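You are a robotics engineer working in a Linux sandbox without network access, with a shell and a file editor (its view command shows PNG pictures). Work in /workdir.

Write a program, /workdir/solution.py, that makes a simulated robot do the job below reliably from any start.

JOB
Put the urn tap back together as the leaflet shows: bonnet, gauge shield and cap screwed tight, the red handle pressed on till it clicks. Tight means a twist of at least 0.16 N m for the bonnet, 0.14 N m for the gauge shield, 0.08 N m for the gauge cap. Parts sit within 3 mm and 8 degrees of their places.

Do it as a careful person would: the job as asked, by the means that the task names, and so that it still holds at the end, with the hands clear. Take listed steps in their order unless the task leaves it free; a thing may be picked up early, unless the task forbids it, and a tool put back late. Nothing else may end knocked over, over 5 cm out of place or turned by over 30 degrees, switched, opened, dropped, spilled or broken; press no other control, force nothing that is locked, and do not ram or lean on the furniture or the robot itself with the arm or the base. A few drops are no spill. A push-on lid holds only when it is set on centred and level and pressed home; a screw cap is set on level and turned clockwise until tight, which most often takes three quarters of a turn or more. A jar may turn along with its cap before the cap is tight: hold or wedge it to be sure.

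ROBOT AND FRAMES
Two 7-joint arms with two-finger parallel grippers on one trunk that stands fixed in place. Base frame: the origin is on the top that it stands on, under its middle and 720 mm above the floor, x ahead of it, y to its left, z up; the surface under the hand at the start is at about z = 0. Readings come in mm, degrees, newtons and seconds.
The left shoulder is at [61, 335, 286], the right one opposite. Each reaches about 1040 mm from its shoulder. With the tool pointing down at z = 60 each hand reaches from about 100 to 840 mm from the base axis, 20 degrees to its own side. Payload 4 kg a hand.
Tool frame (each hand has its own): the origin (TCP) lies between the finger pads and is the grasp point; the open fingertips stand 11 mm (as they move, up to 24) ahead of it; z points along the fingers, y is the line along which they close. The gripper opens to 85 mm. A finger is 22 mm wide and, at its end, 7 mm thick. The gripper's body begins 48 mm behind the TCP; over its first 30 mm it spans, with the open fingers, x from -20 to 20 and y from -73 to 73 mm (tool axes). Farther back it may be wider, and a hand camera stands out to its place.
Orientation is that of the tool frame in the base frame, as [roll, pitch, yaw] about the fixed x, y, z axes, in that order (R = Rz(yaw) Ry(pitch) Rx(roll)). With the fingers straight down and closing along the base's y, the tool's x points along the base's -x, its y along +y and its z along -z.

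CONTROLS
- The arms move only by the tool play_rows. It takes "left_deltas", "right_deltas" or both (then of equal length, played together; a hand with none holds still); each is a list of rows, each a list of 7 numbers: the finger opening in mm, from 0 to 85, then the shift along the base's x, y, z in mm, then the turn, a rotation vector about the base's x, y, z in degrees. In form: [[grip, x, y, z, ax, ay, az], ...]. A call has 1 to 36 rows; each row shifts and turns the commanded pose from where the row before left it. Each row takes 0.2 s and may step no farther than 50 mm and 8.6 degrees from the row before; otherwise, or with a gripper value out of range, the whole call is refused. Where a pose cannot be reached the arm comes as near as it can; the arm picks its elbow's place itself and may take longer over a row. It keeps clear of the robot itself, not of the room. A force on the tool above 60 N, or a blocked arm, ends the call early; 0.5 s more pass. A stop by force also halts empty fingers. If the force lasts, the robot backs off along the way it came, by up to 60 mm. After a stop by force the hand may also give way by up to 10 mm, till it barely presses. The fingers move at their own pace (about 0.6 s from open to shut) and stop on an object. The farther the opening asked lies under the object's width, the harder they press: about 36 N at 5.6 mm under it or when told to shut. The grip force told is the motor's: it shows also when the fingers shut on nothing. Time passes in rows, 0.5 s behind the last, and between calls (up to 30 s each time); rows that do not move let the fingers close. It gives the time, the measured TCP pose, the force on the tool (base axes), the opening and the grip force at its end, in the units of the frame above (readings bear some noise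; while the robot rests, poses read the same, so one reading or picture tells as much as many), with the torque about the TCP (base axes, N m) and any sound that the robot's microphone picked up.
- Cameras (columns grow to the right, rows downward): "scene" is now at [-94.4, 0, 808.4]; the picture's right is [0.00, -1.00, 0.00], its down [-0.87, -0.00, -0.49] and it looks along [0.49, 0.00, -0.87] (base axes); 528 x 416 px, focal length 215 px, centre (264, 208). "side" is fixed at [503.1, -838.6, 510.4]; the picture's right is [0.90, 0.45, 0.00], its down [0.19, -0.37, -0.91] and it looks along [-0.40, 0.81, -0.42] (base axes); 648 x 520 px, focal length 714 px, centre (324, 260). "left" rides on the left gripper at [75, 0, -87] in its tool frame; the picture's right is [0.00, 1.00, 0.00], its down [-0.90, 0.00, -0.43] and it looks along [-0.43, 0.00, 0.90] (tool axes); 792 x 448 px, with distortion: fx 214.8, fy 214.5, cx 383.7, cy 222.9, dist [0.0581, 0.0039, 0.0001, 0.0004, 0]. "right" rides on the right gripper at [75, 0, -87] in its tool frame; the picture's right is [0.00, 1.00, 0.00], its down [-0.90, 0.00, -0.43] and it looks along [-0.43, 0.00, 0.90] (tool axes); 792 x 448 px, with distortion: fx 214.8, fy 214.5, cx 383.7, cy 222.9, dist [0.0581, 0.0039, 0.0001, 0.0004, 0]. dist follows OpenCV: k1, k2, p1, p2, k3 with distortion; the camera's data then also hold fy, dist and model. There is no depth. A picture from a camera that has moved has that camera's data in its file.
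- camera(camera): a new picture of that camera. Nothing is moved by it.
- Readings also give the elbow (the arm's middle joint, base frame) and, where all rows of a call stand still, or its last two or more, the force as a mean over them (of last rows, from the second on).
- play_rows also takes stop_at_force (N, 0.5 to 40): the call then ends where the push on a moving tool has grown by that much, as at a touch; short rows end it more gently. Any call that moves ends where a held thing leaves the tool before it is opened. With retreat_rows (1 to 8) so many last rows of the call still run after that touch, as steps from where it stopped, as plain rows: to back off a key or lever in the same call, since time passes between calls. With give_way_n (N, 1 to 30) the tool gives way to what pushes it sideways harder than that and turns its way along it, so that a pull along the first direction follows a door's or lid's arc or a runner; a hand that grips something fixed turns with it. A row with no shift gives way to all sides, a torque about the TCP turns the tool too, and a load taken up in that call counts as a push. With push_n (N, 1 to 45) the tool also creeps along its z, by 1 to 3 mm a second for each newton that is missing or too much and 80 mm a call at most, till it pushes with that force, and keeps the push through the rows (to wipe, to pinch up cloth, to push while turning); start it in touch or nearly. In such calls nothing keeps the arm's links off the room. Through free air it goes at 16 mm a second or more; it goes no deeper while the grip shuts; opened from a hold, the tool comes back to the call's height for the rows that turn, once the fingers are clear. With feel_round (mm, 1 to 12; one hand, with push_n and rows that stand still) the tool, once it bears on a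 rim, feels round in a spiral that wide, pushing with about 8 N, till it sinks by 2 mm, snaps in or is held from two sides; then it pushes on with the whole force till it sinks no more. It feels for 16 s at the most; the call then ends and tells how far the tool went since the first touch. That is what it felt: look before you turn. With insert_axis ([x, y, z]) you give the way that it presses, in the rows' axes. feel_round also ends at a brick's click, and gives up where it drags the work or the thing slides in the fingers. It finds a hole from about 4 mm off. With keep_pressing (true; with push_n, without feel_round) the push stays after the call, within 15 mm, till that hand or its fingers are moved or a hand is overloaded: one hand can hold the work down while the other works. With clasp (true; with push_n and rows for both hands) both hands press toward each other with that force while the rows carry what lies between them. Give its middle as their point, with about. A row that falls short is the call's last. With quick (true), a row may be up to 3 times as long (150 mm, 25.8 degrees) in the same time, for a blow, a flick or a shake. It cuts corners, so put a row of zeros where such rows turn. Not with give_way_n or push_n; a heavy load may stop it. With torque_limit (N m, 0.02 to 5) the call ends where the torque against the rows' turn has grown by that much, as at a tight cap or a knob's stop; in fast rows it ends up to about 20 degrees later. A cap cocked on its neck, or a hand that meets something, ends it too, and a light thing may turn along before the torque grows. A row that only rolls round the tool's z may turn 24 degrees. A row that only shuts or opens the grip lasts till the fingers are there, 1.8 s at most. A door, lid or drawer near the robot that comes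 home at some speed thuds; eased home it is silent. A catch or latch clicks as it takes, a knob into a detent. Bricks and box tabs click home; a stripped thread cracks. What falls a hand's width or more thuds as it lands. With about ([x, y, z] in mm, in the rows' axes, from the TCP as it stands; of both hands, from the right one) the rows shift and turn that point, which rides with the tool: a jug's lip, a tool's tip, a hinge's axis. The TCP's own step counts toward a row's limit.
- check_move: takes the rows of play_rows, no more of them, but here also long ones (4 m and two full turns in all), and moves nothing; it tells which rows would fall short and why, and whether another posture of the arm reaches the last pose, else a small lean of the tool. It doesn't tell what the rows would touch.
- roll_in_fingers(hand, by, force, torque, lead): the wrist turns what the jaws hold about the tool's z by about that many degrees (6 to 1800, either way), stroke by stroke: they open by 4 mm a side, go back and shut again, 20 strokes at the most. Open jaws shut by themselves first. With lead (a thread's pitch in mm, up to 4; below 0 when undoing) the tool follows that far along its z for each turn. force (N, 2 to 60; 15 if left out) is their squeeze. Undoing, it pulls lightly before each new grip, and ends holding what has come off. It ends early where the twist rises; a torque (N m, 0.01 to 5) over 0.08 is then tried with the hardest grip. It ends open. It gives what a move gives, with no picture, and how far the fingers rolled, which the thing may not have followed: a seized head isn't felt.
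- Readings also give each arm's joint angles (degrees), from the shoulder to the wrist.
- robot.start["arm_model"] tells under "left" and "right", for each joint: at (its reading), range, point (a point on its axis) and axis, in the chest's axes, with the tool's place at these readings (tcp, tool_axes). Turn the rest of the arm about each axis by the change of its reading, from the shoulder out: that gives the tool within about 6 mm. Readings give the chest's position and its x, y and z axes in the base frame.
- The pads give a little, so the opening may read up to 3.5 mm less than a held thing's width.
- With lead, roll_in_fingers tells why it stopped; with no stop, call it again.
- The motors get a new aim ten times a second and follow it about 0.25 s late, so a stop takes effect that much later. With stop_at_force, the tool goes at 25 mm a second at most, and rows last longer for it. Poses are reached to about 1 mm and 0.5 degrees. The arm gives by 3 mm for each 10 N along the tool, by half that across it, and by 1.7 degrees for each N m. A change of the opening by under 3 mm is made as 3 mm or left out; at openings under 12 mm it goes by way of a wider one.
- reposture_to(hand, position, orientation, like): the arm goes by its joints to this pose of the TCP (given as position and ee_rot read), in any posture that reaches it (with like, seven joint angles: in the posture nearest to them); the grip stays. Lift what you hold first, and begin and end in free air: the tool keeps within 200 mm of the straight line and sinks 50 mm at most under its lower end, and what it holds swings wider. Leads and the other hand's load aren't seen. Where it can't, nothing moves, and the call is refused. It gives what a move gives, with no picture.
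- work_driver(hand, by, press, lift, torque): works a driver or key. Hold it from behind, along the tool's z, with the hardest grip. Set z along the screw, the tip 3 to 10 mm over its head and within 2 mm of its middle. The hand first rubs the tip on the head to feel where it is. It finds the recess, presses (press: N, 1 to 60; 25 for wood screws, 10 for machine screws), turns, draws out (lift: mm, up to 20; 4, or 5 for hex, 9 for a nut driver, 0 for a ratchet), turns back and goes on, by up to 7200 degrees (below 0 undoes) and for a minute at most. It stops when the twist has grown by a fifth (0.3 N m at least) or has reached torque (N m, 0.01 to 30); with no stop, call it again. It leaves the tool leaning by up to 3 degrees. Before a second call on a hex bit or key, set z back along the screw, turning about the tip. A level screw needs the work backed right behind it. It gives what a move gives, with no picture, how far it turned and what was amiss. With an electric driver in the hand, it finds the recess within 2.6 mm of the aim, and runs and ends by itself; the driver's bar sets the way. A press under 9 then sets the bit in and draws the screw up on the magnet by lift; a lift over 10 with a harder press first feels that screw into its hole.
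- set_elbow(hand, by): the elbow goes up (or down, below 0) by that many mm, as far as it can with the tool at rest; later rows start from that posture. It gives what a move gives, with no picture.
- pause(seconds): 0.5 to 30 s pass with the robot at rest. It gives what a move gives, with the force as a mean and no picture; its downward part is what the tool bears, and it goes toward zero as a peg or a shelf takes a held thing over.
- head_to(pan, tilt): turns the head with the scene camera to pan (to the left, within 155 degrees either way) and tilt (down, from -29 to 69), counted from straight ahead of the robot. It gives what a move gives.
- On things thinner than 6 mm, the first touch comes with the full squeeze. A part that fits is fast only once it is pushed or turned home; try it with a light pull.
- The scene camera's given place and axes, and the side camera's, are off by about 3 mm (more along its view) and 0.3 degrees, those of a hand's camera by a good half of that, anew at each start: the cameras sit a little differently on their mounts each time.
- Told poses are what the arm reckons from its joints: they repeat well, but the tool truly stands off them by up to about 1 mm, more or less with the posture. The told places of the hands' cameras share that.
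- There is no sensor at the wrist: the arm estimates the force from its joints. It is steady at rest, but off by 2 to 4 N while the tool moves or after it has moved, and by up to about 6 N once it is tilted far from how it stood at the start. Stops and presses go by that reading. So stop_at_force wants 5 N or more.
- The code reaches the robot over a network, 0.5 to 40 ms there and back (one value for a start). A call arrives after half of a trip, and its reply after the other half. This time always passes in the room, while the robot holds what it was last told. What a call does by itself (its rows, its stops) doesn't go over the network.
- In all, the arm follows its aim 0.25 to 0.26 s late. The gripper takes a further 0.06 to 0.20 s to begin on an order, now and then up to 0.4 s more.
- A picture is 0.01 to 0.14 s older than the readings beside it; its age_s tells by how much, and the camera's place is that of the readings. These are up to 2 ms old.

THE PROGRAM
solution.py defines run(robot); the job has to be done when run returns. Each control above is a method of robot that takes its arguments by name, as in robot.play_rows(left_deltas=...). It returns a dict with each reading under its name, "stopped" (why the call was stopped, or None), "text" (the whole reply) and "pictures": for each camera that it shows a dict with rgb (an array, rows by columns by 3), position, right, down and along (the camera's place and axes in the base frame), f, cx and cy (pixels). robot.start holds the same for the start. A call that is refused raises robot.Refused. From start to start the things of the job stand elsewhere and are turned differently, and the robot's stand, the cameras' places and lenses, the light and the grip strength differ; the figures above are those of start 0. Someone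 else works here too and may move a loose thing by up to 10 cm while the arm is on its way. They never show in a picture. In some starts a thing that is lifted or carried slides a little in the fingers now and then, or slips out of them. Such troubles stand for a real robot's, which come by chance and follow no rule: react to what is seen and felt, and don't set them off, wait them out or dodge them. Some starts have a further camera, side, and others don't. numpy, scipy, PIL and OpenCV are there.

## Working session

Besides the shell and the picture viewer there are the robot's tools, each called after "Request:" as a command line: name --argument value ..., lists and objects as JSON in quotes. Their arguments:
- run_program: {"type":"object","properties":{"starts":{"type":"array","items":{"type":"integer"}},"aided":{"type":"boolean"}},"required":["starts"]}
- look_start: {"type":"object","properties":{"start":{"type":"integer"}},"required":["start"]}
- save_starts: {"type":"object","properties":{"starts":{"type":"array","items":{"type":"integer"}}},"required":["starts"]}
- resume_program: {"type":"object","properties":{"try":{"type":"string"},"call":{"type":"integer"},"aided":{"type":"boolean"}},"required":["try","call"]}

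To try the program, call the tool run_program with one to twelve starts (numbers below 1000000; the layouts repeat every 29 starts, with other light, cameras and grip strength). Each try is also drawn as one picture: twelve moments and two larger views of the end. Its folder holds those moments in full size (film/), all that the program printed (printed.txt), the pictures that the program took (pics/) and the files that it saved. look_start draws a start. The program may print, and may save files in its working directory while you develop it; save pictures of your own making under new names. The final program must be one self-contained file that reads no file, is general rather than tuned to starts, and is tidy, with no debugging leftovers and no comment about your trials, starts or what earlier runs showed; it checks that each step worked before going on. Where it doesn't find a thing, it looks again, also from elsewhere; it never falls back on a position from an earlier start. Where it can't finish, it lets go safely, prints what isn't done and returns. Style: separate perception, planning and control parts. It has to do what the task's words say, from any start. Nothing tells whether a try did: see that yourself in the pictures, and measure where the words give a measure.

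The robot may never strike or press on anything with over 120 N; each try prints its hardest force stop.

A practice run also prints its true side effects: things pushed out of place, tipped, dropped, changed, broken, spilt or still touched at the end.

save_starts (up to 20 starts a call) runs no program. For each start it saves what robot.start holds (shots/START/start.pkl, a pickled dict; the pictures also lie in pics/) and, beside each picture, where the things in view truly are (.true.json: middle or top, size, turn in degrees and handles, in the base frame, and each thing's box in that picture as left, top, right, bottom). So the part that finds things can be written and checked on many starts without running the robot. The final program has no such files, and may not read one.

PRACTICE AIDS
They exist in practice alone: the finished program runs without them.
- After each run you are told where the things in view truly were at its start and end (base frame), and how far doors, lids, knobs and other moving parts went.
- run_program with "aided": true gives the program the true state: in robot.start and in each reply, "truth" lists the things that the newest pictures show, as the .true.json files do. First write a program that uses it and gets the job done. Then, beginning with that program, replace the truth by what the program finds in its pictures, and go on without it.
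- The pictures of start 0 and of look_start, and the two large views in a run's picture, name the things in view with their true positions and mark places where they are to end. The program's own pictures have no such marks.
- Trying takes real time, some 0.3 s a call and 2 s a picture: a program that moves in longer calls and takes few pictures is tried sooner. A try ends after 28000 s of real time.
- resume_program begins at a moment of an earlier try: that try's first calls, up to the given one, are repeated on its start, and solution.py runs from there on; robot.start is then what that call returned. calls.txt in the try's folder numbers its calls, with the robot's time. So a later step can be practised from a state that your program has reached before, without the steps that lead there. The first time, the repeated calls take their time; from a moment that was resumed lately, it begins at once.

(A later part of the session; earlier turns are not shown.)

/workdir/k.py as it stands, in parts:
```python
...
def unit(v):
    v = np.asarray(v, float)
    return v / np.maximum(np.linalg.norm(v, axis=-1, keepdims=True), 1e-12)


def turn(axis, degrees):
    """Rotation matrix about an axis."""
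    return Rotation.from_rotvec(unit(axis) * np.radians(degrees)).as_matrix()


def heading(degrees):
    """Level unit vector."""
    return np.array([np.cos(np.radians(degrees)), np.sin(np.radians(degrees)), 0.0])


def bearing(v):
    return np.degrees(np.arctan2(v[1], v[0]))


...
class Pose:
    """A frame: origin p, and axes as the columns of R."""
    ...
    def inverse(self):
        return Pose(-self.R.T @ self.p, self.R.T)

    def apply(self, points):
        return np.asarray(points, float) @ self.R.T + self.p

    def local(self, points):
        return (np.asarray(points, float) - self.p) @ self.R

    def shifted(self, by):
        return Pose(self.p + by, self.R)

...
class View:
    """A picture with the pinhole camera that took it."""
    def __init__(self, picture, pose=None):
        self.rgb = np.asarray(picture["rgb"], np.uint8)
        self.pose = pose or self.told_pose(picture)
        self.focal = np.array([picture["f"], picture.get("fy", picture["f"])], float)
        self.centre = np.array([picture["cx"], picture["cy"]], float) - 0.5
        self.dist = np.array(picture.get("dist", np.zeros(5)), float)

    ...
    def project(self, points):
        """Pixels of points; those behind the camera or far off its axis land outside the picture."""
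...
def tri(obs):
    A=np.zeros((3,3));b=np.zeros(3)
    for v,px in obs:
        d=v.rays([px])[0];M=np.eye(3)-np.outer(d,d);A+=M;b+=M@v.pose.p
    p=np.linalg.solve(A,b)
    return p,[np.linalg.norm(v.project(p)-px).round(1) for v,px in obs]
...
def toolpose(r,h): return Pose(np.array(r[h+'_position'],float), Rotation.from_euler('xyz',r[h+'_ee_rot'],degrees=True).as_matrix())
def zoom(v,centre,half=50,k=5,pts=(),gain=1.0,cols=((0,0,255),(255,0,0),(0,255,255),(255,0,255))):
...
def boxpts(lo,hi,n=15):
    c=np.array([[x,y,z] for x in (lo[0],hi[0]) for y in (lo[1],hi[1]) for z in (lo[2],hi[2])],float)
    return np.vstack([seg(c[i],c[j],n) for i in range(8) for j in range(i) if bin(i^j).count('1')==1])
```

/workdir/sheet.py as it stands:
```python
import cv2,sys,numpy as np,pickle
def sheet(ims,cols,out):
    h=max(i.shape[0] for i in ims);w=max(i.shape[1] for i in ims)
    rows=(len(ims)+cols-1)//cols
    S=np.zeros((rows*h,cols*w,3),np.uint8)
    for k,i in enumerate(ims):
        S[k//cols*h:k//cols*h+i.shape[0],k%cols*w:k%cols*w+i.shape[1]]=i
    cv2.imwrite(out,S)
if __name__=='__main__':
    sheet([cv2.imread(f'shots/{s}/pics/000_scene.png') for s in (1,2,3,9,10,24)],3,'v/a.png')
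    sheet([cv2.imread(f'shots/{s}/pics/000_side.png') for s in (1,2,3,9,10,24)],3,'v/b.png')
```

View /workdir/v/a.png

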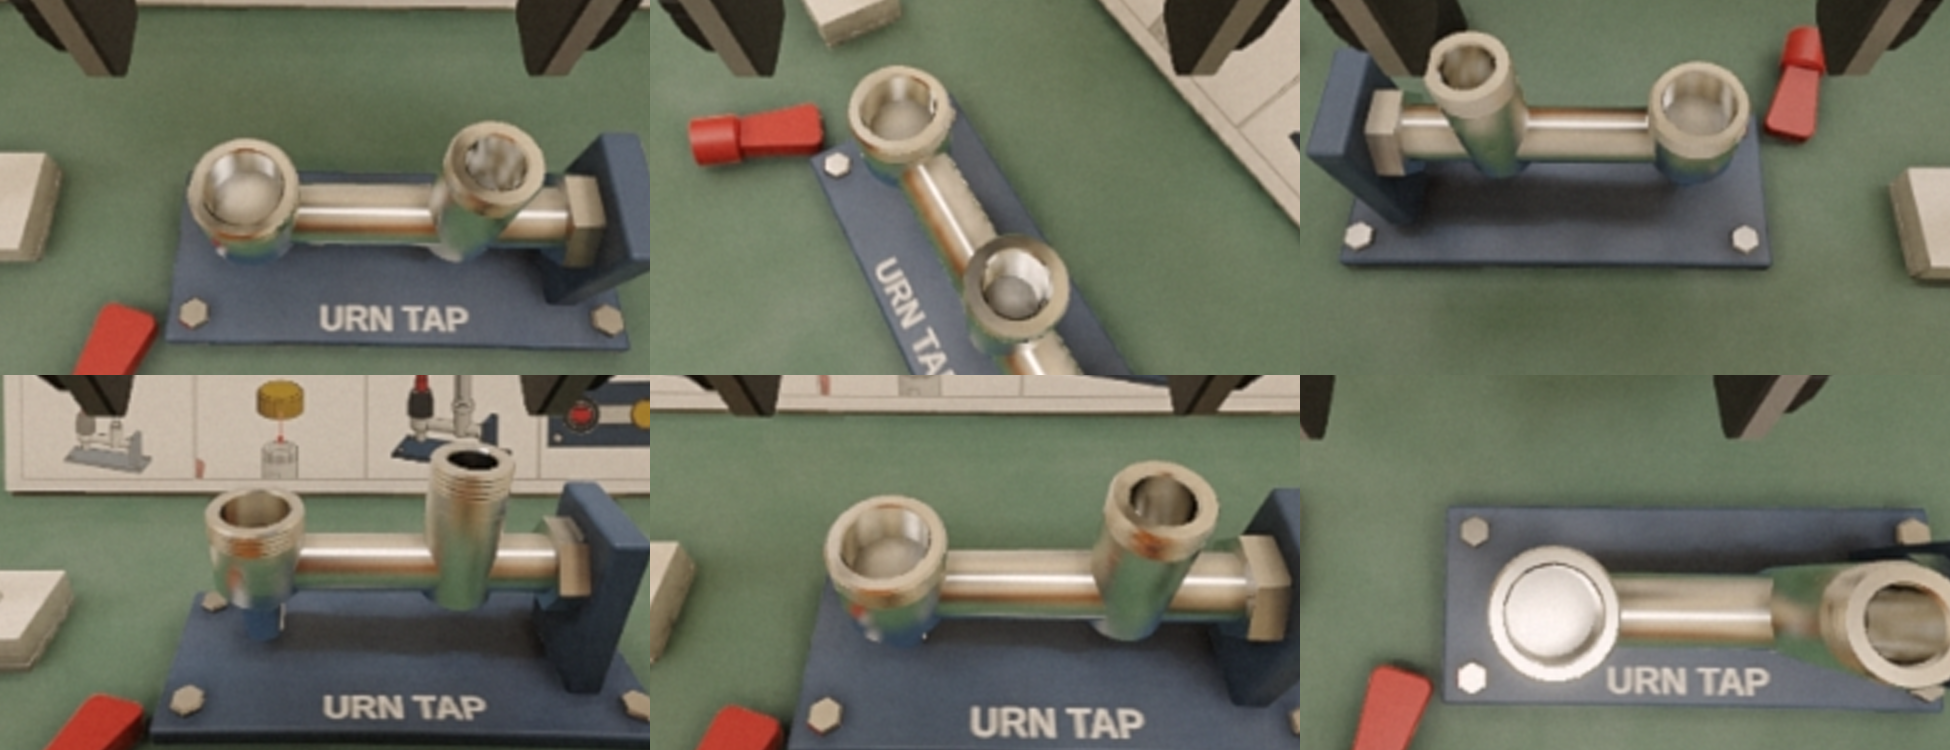

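View /workdir/v/b.png

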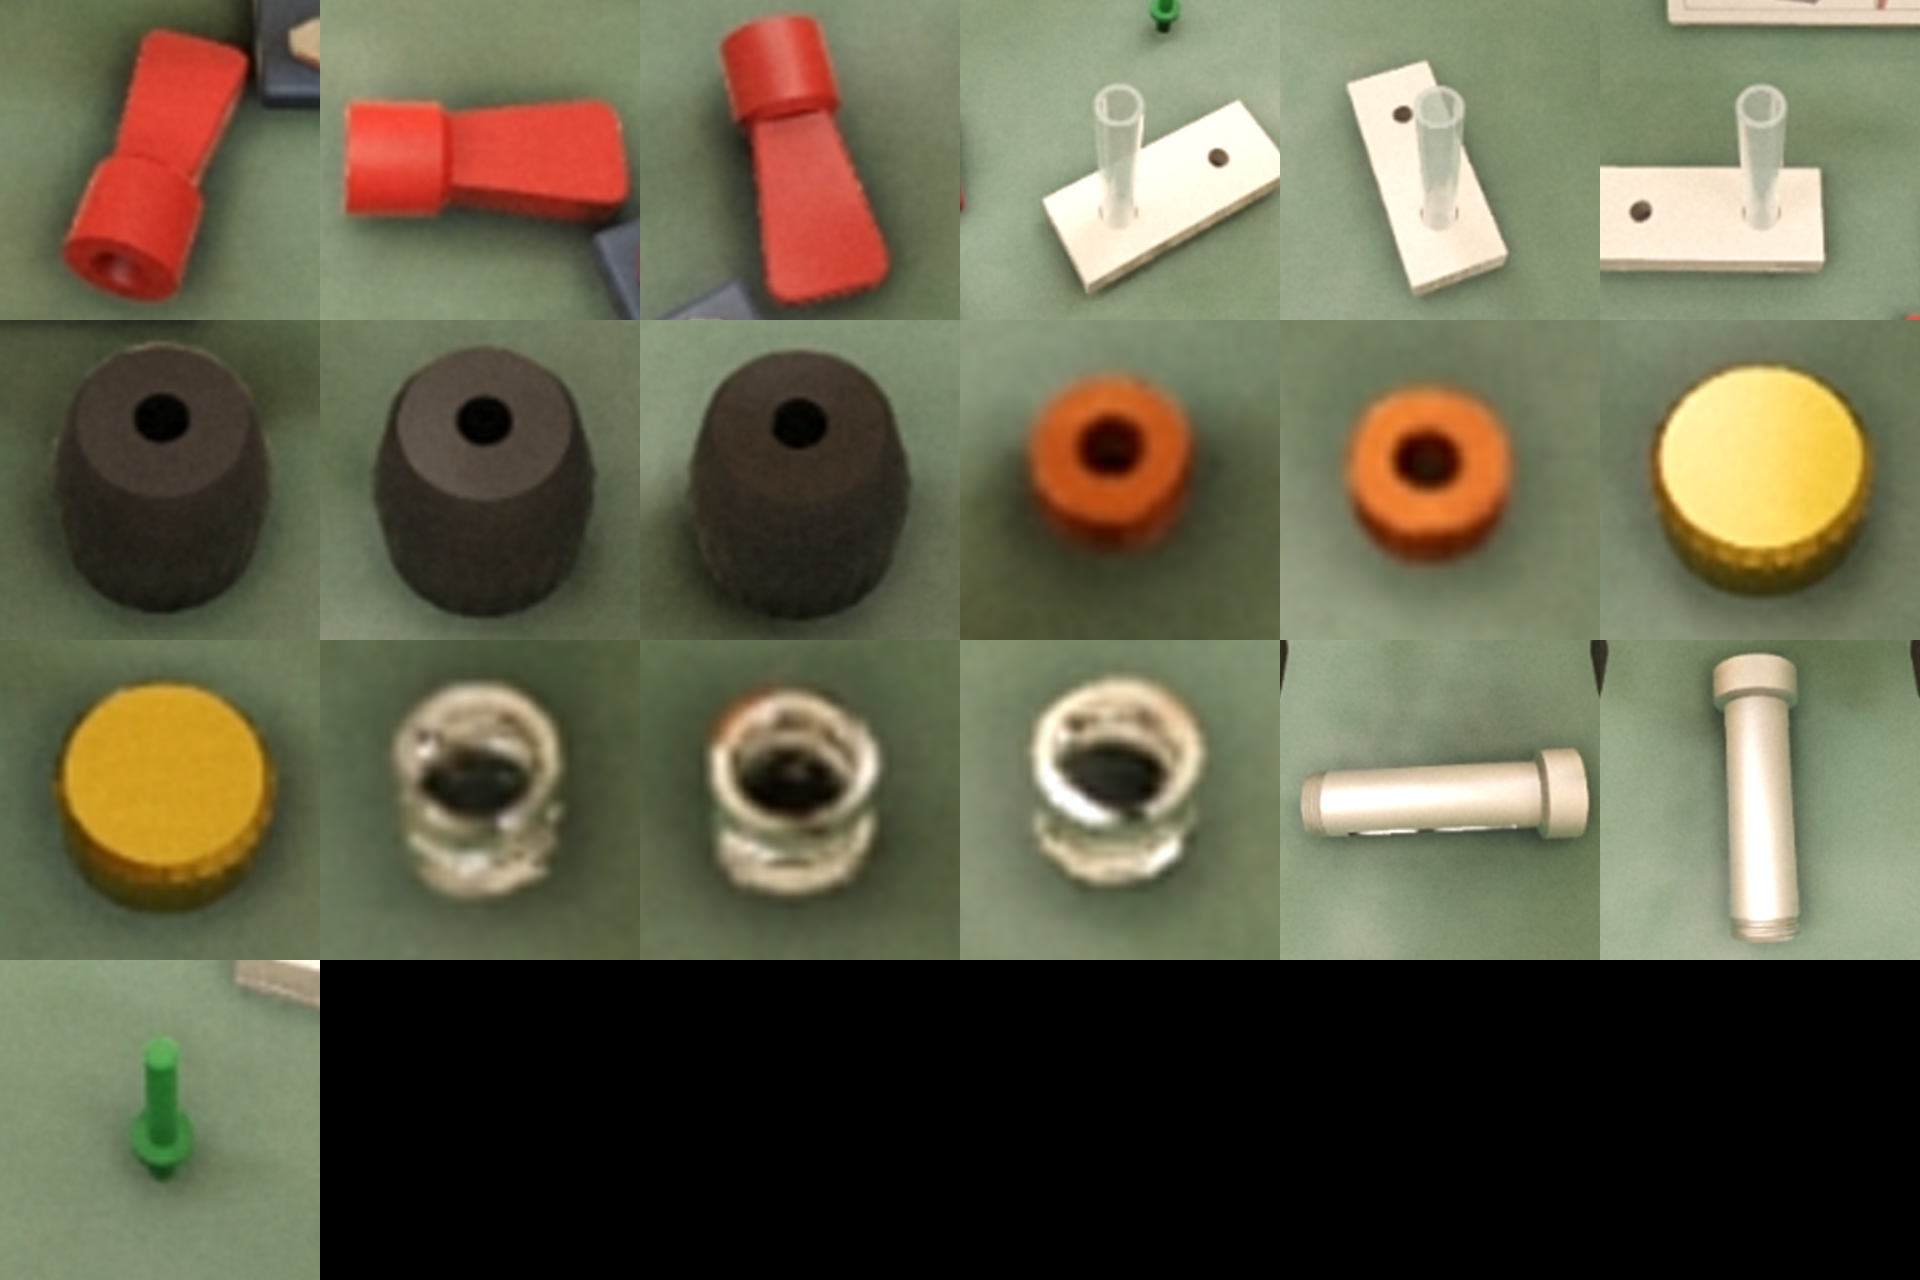

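```bash
cd /workdir; cat > src/b_shapes.py <<'E'

# ======================================================================================
# Shapes
# ======================================================================================


def line_samples(a, b, spacing):
    """Points along a straight edge, with their tangents."""
    a, b = np.asarray(a, float), np.asarray(b, float)
    n = max(int(np.linalg.norm(b - a) / spacing), 1)
    return a + (np.arange(n)[:, None] + 0.5) / n * (b - a), np.tile(unit(b - a), (n, 1))


def ring_samples(radius, height, spacing):
    """Points round a circle about z, with their tangents."""
    a = np.linspace(0, 2 * np.pi, max(int(2 * np.pi * radius / spacing), 12), endpoint=False)
    return (np.column_stack([radius * np.cos(a), radius * np.sin(a), np.full(len(a), height)]),
            np.column_stack([-np.sin(a), np.cos(a), 0 * a]))


def joined(samples):
    return tuple(np.concatenate(column) for column in zip(*samples))


class Lathe:
    """A body turned about z. Outline and bore are lists of (height, radius), from below."""

    def __init__(self, outline, bore=(), rings=None, sides=True):
        self.outline = np.array(outline, float)
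        self.bore = np.array(bore, float).reshape(-1, 2)
        ends = self.outline[[0, -1], 0]
        self.rings = rings or list(outline) + [(h, r) for h, r in bore if h in ends]
        self.sides = sides

    def radius(self, height):
        return np.interp(height, *self.outline.T, left=-1, right=-1)

    def inside(self, points):
        r, h = np.hypot(points[..., 0], points[..., 1]), points[..., 2]
        solid = r < self.radius(h)
        return solid & (r > np.interp(h, *self.bore.T, left=-1, right=-1)) if len(self.bore) else solid

    def edges(self, eye, spacing):
        """The sharp rings, and the lines where the side turns away from an eye."""
        samples = [ring_samples(r, h, spacing) for h, r in self.rings]
        for (h0, r0), (h1, r1) in zip(self.outline, self.outline[1:]):
            if self.sides and h1 - h0 > spacing:
                cosine = (r0 + (r1 - r0) / (h1 - h0) * (eye[2] - h0)) / max(np.hypot(*eye[:2]), 1e-6)
                for side in (-1, 1) if abs(cosine) < 1 else ():
                    out = heading(bearing(eye) + side * np.degrees(np.arccos(cosine)))
                    samples.append(line_samples(r0 * out + h0 * Z, r1 * out + h1 * Z, spacing))
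        return joined(samples)

    def hulls(self):
        """Convex pieces, each as its corner points."""
        around = np.array([heading(a) for a in range(0, 360, 20)])
        return [np.vstack([r0 * around + h0 * Z, r1 * around + h1 * Z])
                for (h0, r0), (h1, r1) in zip(self.outline, self.outline[1:]) if h1 > h0]


class Block:
    """A box from corner low to corner high; its width along x may flare toward the top."""

    def __init__(self, low, high, flare=0.0):
        self.low, self.high, self.flare = np.array(low, float), np.array(high, float), flare
        self.corners = np.array([[x + side * flare * top, y, z] for side, x in ((-1, low[0]), (1, high[0]))
                                 for y in (low[1], high[1]) for top, z in enumerate((low[2], high[2]))], float)

    def inside(self, points):
        more = self.flare * (points[..., 2:] - self.low[2]) / (self.high[2] - self.low[2]) * X
        return ((points > self.low - more) & (points < self.high + more)).all(-1)

    def edges(self, eye, spacing):
        return joined(line_samples(self.corners[i], self.corners[i | bit], spacing)
                      for i in range(8) for bit in (1, 2, 4) if not i & bit)

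    def hulls(self):
        return [self.corners]


class Shape:
    """A thing made of pieces, each with its pose. Plain pieces hide edges but show none."""

    def __init__(self, *pieces, plain=(), spacing=1.2):
        def placed(group):
            return [piece if isinstance(piece, tuple) else (piece, Pose(np.zeros(3))) for piece in group]
        self.drawn, self.spacing = placed(pieces), spacing
        self.pieces = self.drawn + placed(plain)
        self.hulls = [pose.apply(hull) for piece, pose in self.pieces for hull in piece.hulls()]
        self.corners = np.vstack(self.hulls)

    def inside(self, points):
        return np.any([piece.inside(pose.local(points)) for piece, pose in self.pieces], axis=0)

    def hides(self, points, eye):
        """Whether the thing stands between points and an eye."""
        steps = np.concatenate([np.arange(0.7, 12, 1.2), np.arange(12, 130, 2.5)])
        return self.inside(points[:, None] + unit(eye - points)[:, None] * steps[:, None]).any(1)

    def edges(self, eye):
        """Points and tangents of the edges that an eye sees."""
        samples = []
        for piece, pose in self.drawn:
            points, tangents = piece.edges(pose.local(eye), self.spacing)
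            samples.append((pose.apply(points), tangents @ pose.R.T))
        points, tangents = joined(samples)
        seen = ~self.hides(points, eye)
        return points[seen], tangents[seen]

E
cat >> src/cam.py <<'E'
    def sees(self, pixels, border=3):
        return ((pixels > border) & (pixels < np.array(self.rgb.shape[1::-1]) - 1 - border)).all(-1)

    def normals(self, points, tangents):
        """Pixels of edge points, and the edges' normals in the picture."""
        pixels = self.project(points)
        along = unit(self.project(points + 0.2 * tangents) - pixels)
        return pixels, along[:, ::-1] * [1, -1]

    def steepness(self, pixels, normals):
        """How fast the colour changes across edges at pixels (any shape that ends in points by 2)."""
        if self.slopes is None:
            smooth = cv2.GaussianBlur(self.rgb.astype(np.float32), (0, 0), 0.6)
            self.slopes = [cv2.Scharr(smooth, cv2.CV_32F, *order) / 32 for order in ((1, 0), (0, 1))]
        grid = pixels.reshape(-1, len(normals), 2).astype(np.float32)
        dx, dy = (cv2.remap(slope, grid, None, cv2.INTER_CUBIC) for slope in self.slopes)
        across = np.linalg.norm(dx * normals[:, :1] + dy * normals[:, 1:], axis=-1)
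        along = np.linalg.norm(dx * normals[:, 1:] - dy * normals[:, :1], axis=-1)
        return np.maximum(across - 0.5 * along, 0).reshape(pixels.shape[:-1])

    def nearest_edges(self, pixels, normals, reach):
        """How far along its normal the picture's edge lies from each pixel, and how clear it is (0 to 1)."""
        steps = np.arange(-reach - 0.25, reach + 0.3, 0.25)
        steep = self.steepness(pixels + steps[:, None, None] * normals, normals)
        before, here, after = steep[:-2], steep[1:-1], steep[2:]
        peaks = np.where((here >= before) & (here > after), here, 0)
        best = (np.sqrt(peaks) * np.exp(-0.5 * (steps[1:-1, None] / reach) ** 2)).argmax(0), np.arange(len(pixels))
        bend = np.maximum(2 * here[best] - before[best] - after[best], 1e-6)
        offsets = steps[1:-1][best[0]] + 0.125 * np.clip((after[best] - before[best]) / bend, -1, 1)
        return offsets, np.clip((peaks[best] - 3) / 12, 0, 1)

E
sed -i 's/^        self.dist = np.array(picture.get("dist", np.zeros(5)), float)/&\n        self.slopes = None/' src/cam.py
cat > mk.sh <<'E'
cat src/a_geometry.py src/b_shapes.py src/kin.py src/cam.py dev.py > k.py
E
sh mk.sh; cat > t4.py <<'E'
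from k import *
from scipy.optimize import least_squares
L=pickle.load(open('runs/006_start0/log.pkl','rb'))
T=[l for l in L if l['name']=='tap']
V=[View(l['pic']) for l in T]
def px(i,x,y):
    c=np.round(V[i].project(np.array([280,0,40.]))); x=650-1-x%650; y=375-1-y%375
    return V[i],c+np.array([x/2.5-130,y/2.5-75])
for n,o in dict(wide=[(0,244,185),(1,900,108),(3,1698,105),(9,255,508),(10,886,542),(11,1555,613)],narrow=[(0,494,163),(1,1016,285),(3,1470,67),(9,473,462),(10,1163,500)],
  c1=[(0,165,340),(1,811,153),(3,1770,262),(9,151,733),(11,1444,703)],c2=[(0,628,345),(3,1340,262)],c3=[(11,1449,508),(9,205,590),(1,950,95)],b1=[(0,194,313),(1,837,163),(3,1745,240),(9,187,700),(11,1472,678)],
  b2=[(0,607,321),(9,638,705)],post=[(0,638,134),(9,600,483),(3,1310,142)],post2=[(0,668,260),(9,645,543)],post3=[(0,595,140),(9,560,487),(3,1348,150)]).items():
    print(n,*tri([px(*a) for a in o]))
E
python3 t4.py | sed 's/np.float64//g'
```

```text
wide [266.28  23.06  72.02] [(0.5), (0.1), (0.4), (0.1), (0.7), (0.5)]
narrow [264.77 -44.66  90.04] [(1.2), (0.4), (1.5), (1.5), (1.0)]
c1 [247.    68.45 -24.73] [(10.2), (14.6), (34.9), (7.1), (22.8)]
c2 [ 253.19 -200.07 -160.46] [(0.0), (0.0)]
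c3 [300.07  54.94   9.04] [(1.8), (1.9), (0.5)]
b1 [252.62  54.87 -14.86] [(6.7), (11.6), (25.1), (8.0), (17.4)]
b2 [ 239.29 -104.44   10.48] [(0.6), (0.7)]
post [280.67 -93.33  74.  ] [(2.6), (2.3), (1.8)]
post2 [183.03  -2.98 160.28] [(249.6), (174.4)]
post3 [281.66 -82.24  71.3 ] [(0.9), (0.5), (0.5)]
```

```bash
cd /workdir; cat >> dev.py <<'E'
from scipy.optimize import least_squares
MOUNT={'left':Pose(np.array([74.5,0.2,-86.7]),Rotation.from_matrix(np.array([[0,1,0],[-.903,0,-.43],[-.43,0,.903]]).T).as_matrix())}
def delta(v): return Pose(np.array(v[:3],float),Rotation.from_rotvec(np.radians(v[3:6])).as_matrix())
def paramfit(build,x0,views,prior=None,reaches=(5,3,2,1.5,1.5,1.2),verbose=True):
    """build(x,k,eye=None)->(shape,pose,campose); numeric fit with fixed sample topology per round"""
    x=np.array(x0,float)
    def raw(x,k):
        sh,pose,cp=build(x,k); eye=pose.local(cp.p)
        S=[]
        for piece,pp in sh.drawn:
            S.append(rawedges(piece,pp.local(eye),pp))
        p,t=joined(S); return sh,pose,cp,eye,p,t
    for reach in reaches:
        data=[]
        for k,v in enumerate(views):
            sh,pose,cp,eye,p,t=raw(x,k); v.pose=cp
            keep=~sh.hides(p,eye)&v.sees(v.project(pose.apply(p)))
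            u,n=v.normals(pose.apply(p[keep]),t[keep]@pose.R.T)
            o,w=v.nearest_edges(u,n,reach); data.append((keep,u+o[:,None]*n,n,np.sqrt(w)))
        def res(y):
            R=[]
            for k,v in enumerate(views):
                sh,pose,cp,eye,p,t=raw(y,k); v.pose=cp; keep,u,n,w=data[k]
                R.append(w*((v.project(pose.apply(p[keep]))-u)*n).sum(1))
            if prior is not None: R.append((y-x0)/np.array(prior)*0.3)
            return np.concatenate(R)
        r=least_squares(res,x,loss='cauchy',f_scale=max(reach/4,0.3),max_nfev=6,diff_step=None); x=r.x
        res(x)
    if verbose: print('median res',np.median(abs(r.fun)))
    return x,data
def rawedges(piece,eye,pp):
    def ls(a,b,n): 
        return a+(np.arange(n)[:,None]+.5)/n*(b-a),np.tile(unit(b-a),(n,1))
    if isinstance(piece,Block):
        S=[ls(piece.corners[i],piece.corners[i|b],24) for i in range(8) for b in (1,2,4) if not i&b]
    else:
        a=np.linspace(0,2*np.pi,48,endpoint=False)
        S=[(np.column_stack([r*np.cos(a),r*np.sin(a),h+0*a]),np.column_stack([-np.sin(a),np.cos(a),0*a])) for h,r in piece.rings]
        for (h0,r0),(h1,r1) in zip(piece.outline,piece.outline[1:]):
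            if piece.sides and h1-h0>0.01:
                c=(r0+(r1-r0)/(h1-h0)*(eye[2]-h0))/max(np.hypot(*eye[:2]),1e-6)
                for s in (-1,1):
                    out=heading(bearing(eye)+s*np.degrees(np.arccos(np.clip(c,-1,1))))
                    k=1 if abs(c)<1 else 0.5
                    S.append(ls(k*r0*out+h0*Z,k*r1*out+h1*Z,12))
    p,t=joined(S); return pp.apply(p),t@pp.R.T
def at(x=0,y=0,z=0,R=np.eye(3)): return Pose(np.array([x,y,z],float),R)
E
sh mk.sh; cat > t4.py <<'E'
from k import *
L=pickle.load(open('runs/006_start0/log.pkl','rb'))
T=[l for l in L if l['name']=='tap']
V=[View(l['pic']) for l in T]; told=[v.pose for v in V]
names='x y yaw x0 x1 hw pz wz wr wi nx nz nr ni px0 px1 phw ptop bx0 bx1 by bz'.split()
x0=[266.3,23,-91,-32,137,33,8,72,16,11.5,68,90,13,7.7,105,117,17,72,-24,128,24,10.5]+[0]*6+[0]*(3*len(V))
prior=[50]*len(names)+[2]*3+[.3]*3+[0.15]*(3*len(V))
def build(x,k):
    d=dict(zip(names,x));g=lambda n:d[n]
    sh=Shape(Block([g('x0'),-g('hw'),0],[g('x1'),g('hw'),g('pz')]),Block([g('px0'),-g('phw'),8],[g('px1'),g('phw'),g('ptop')]),
      Lathe([(40,g('wr')),(g('wz'),g('wr'))],[(58,g('wi')),(g('wz'),g('wi'))],rings=[(g('wz'),g('wr')),(g('wz'),g('wi'))],sides=False),
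      (Lathe([(40,g('nr')),(g('nz'),g('nr'))],[(68,g('ni')),(g('nz'),g('ni'))],rings=[(g('nz'),g('nr')),(g('nz'),g('ni'))],sides=False),at(g('nx'))),
      *[(Lathe([(8,4.2),(g('bz'),4.2)],rings=[(g('bz'),4.2)],sides=False),at(bx,s*g('by'))) for bx in (g('bx0'),g('bx1')) for s in (-1,1)],
      plain=[(Lathe([(0,11),(105,11)]),at(0,0,48,turn(Y,90))),Block([96,-16,32],[105,16,64]),Lathe([(18,8),(40,8)])])
    n=len(names)
    return sh,at(g('x'),g('y'),0,turn(Z,g('yaw'))),(told[k]@delta(x[n:n+6])).shifted(x[n+6+3*k:n+9+3*k])
x,data=paramfit(build,np.array(x0,float),V,prior,reaches=(4,3,2,1.5,1.2))
print({n:round(float(v),2) for n,v in zip(names,x)},x[len(names):len(names)+6],x[len(names)+6:].reshape(-1,3))
pickle.dump(x,open('tapfit.pkl','wb'))
ims=[]
for k in (0,1,3,9,10,12):
    sh,pose,cp=build(x,k);V[k].pose=cp
    ims.append(zoom(V[k],(270,-25,40),(130,75),2.5,[pose.apply(sh.edges(pose.local(cp.p))[0][::2])])[::-1,::-1])
sheet(ims,3,'v/a.png')
E
time python3 t4.py
```

```text
median res 0.19425898402533848
{'x': 267.41, 'y': 20.98, 'yaw': -90.74, 'x0': -30.28, 'x1': 120.89, 'hw': 29.79, 'pz': 5.65, 'wz': 64.14, 'wr': 13.69, 'wi': 10.9, 'nx': 60.84, 'nz': 80.4, 'nr': 10.67, 'ni': 7.42, 'px0': 95.39, 'px1': 105.1, 'phw': 17.49, 'ptop': 63.64, 'bx0': -21.53, 'bx1': 113.65, 'by': 22.42, 'bz': 10.37} [ 0.34 -6.07 30.19 -0.09 -0.07  0.04] [[-0.21  0.05  5.79]
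 [ 0.28  0.3   5.28]
 [ 0.17 -0.04  5.79]
 [ 0.46  0.02  5.81]
 [-0.04 -0.06  5.98]
 [-0.08 -0.15 -1.05]
 [ 0.16 -0.   -1.63]
 [-0.04  0.29 -2.14]
 [-0.44 -0.14 -1.88]
 [-3.68  0.01  1.49]
 [-4.51  0.34  5.94]
 [ 2.65 -3.22  8.44]
 [ 2.49  3.99  7.42]]
real	0m27.690s
user	0m31.704s
sys	0m0.235s
```

View /workdir/v/a.png

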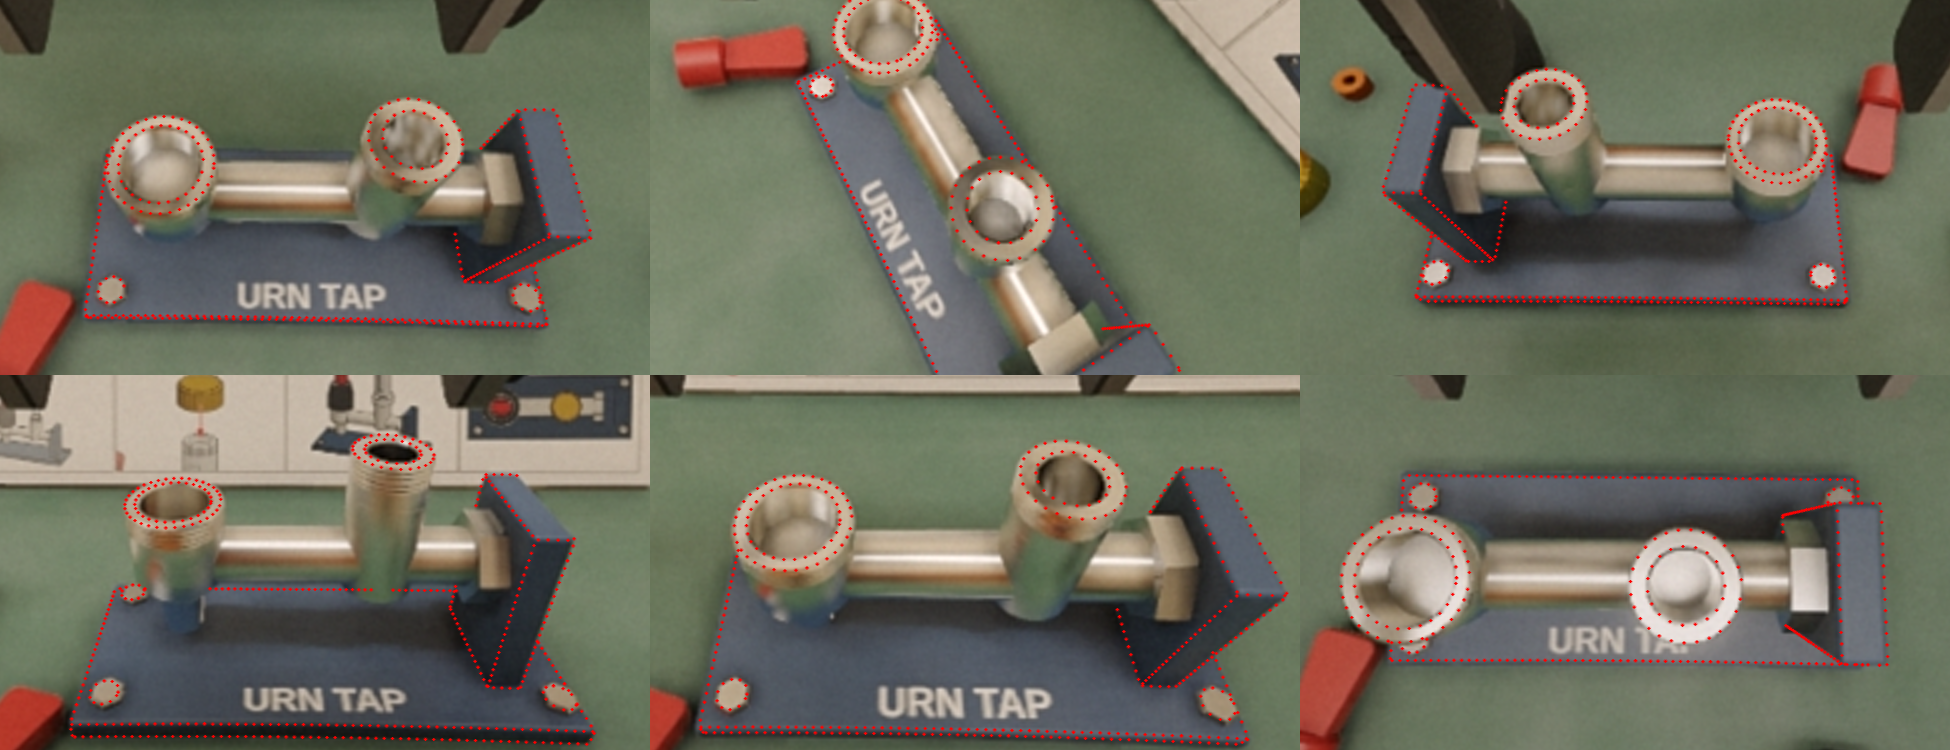

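```bash
cd /workdir; python3 - <<'E'
s=open('dev.py').read()
s=s.replace("data.append((keep,u+o[:,None]*n,n,np.sqrt(w)))","data.append((keep,u+o[:,None]*n,n,np.sqrt(w/(1+(o/max(reach/3,0.35))**2))))")
s=s.replace("r=least_squares(res,x,loss='cauchy',f_scale=max(reach/4,0.3),max_nfev=6,diff_step=None)","r=least_squares(res,x,max_nfev=3,method='trf',x_scale='jac')")
s=s.replace("(y-x0)/np.array(prior)*0.3","(y-x0)/np.array(prior)*0.8")
open('dev.py','w').write(s)
E
sh mk.sh; sed -i 's/reaches=(4,3,2,1.5,1.2)/reaches=(4,3,3,2,2,1.5,1.5,1.2,1.2)/; s/\[(8,4.2),(g(.bz.),4.2)\],rings=\[(g(.bz.),4.2)\]/[(6,4.5),(g("bz"),4.5)],rings=[(g("bz"),4.5)]/' t4.py; time python3 t4.py
```

```text
median res 0.17868718600426162
{'x': 265.9, 'y': 23.33, 'yaw': -90.83, 'x0': -33.75, 'x1': 134.89, 'hw': 33.24, 'pz': 5.13, 'wz': 70.5, 'wr': 15.32, 'wi': 12.07, 'nx': 67.78, 'nz': 88.55, 'nr': 11.92, 'ni': 8.16, 'px0': 106.03, 'px1': 116.81, 'phw': 19.43, 'ptop': 70.21, 'bx0': -24.0, 'bx1': 126.6, 'by': 24.94, 'bz': 10.92} [ 0.42 -1.72  2.68 -0.16 -0.08  0.12] [[-0.08 -0.07  0.05]
 [ 0.15  0.09  0.04]
 [-0.02 -0.07  0.07]
 [ 0.15  0.03 -0.03]
 [-0.12 -0.09  0.11]
 [-0.07 -0.17  0.13]
 [ 0.11  0.03 -0.05]
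 [-0.1   0.04 -0.04]
 [-0.37 -0.04 -0.11]
 [ 0.22  0.28 -0.11]
 [-0.25  0.22 -0.1 ]
 [ 0.26 -0.25  0.03]
 [ 0.13 -0.01 -0.1 ]]
real	0m35.778s
user	0m39.866s
sys	0m0.200s
```

View /workdir/v/a.png

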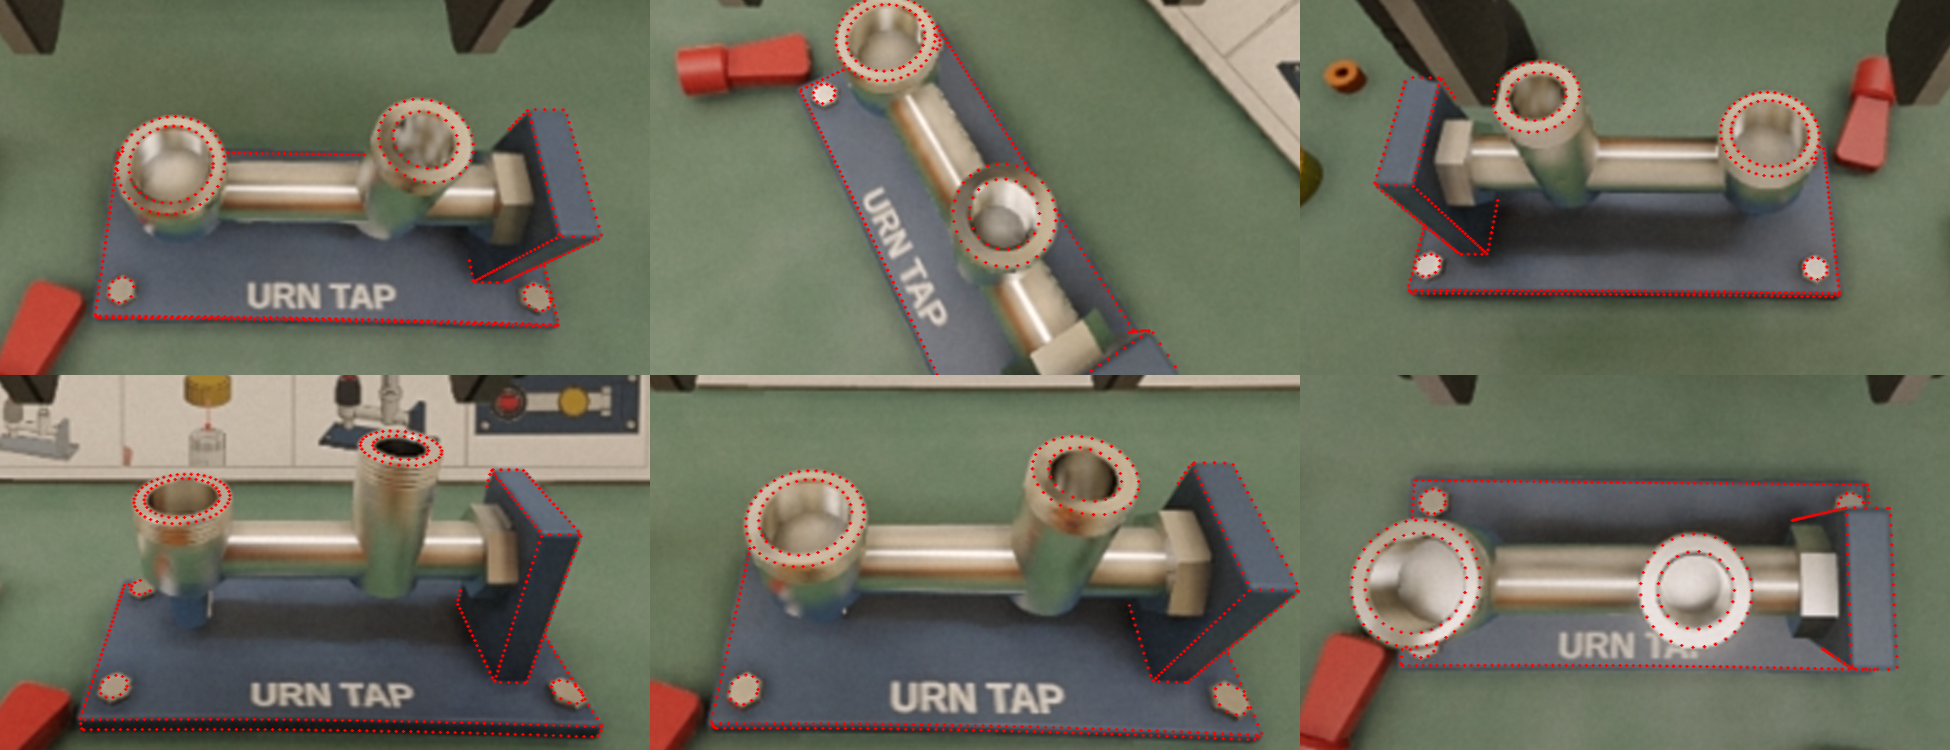

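```bash
cd /workdir; cat > t5.py <<'E'
from k import *
L=pickle.load(open('runs/006_start0/log.pkl','rb'))
x=pickle.load(open('tapfit.pkl','rb'))
l=L[-3]; v=View(l['pic']); T=toolpose(l['read'],'left')
v.pose=T.inverse()@v.pose@delta(x[22:28]); print(v.pose.p,l['read']['left_width'])
im=zoom(v,(270,350),(130,100),7,[boxpts([-11,-50,-26.5],[11,-42.65,11],12)],2.0)
for X0 in range(150,400,20): cv2.putText(im,str(X0),((X0-140)*7-15,15),0,0.5,(0,0,255),1); cv2.line(im,((X0-140)*7,20),((X0-140)*7,30),(0,0,255))
for Y0 in range(260,450,20): cv2.putText(im,str(Y0),(0,(Y0-250)*7+5),0,0.5,(0,0,255),1); cv2.line(im,(30,(Y0-250)*7),(40,(Y0-250)*7),(0,0,255))
cv2.imwrite('v/a.png',im)
E
python3 t5.py
```

```text
[ 74.69   0.93 -83.35] 85.3
```

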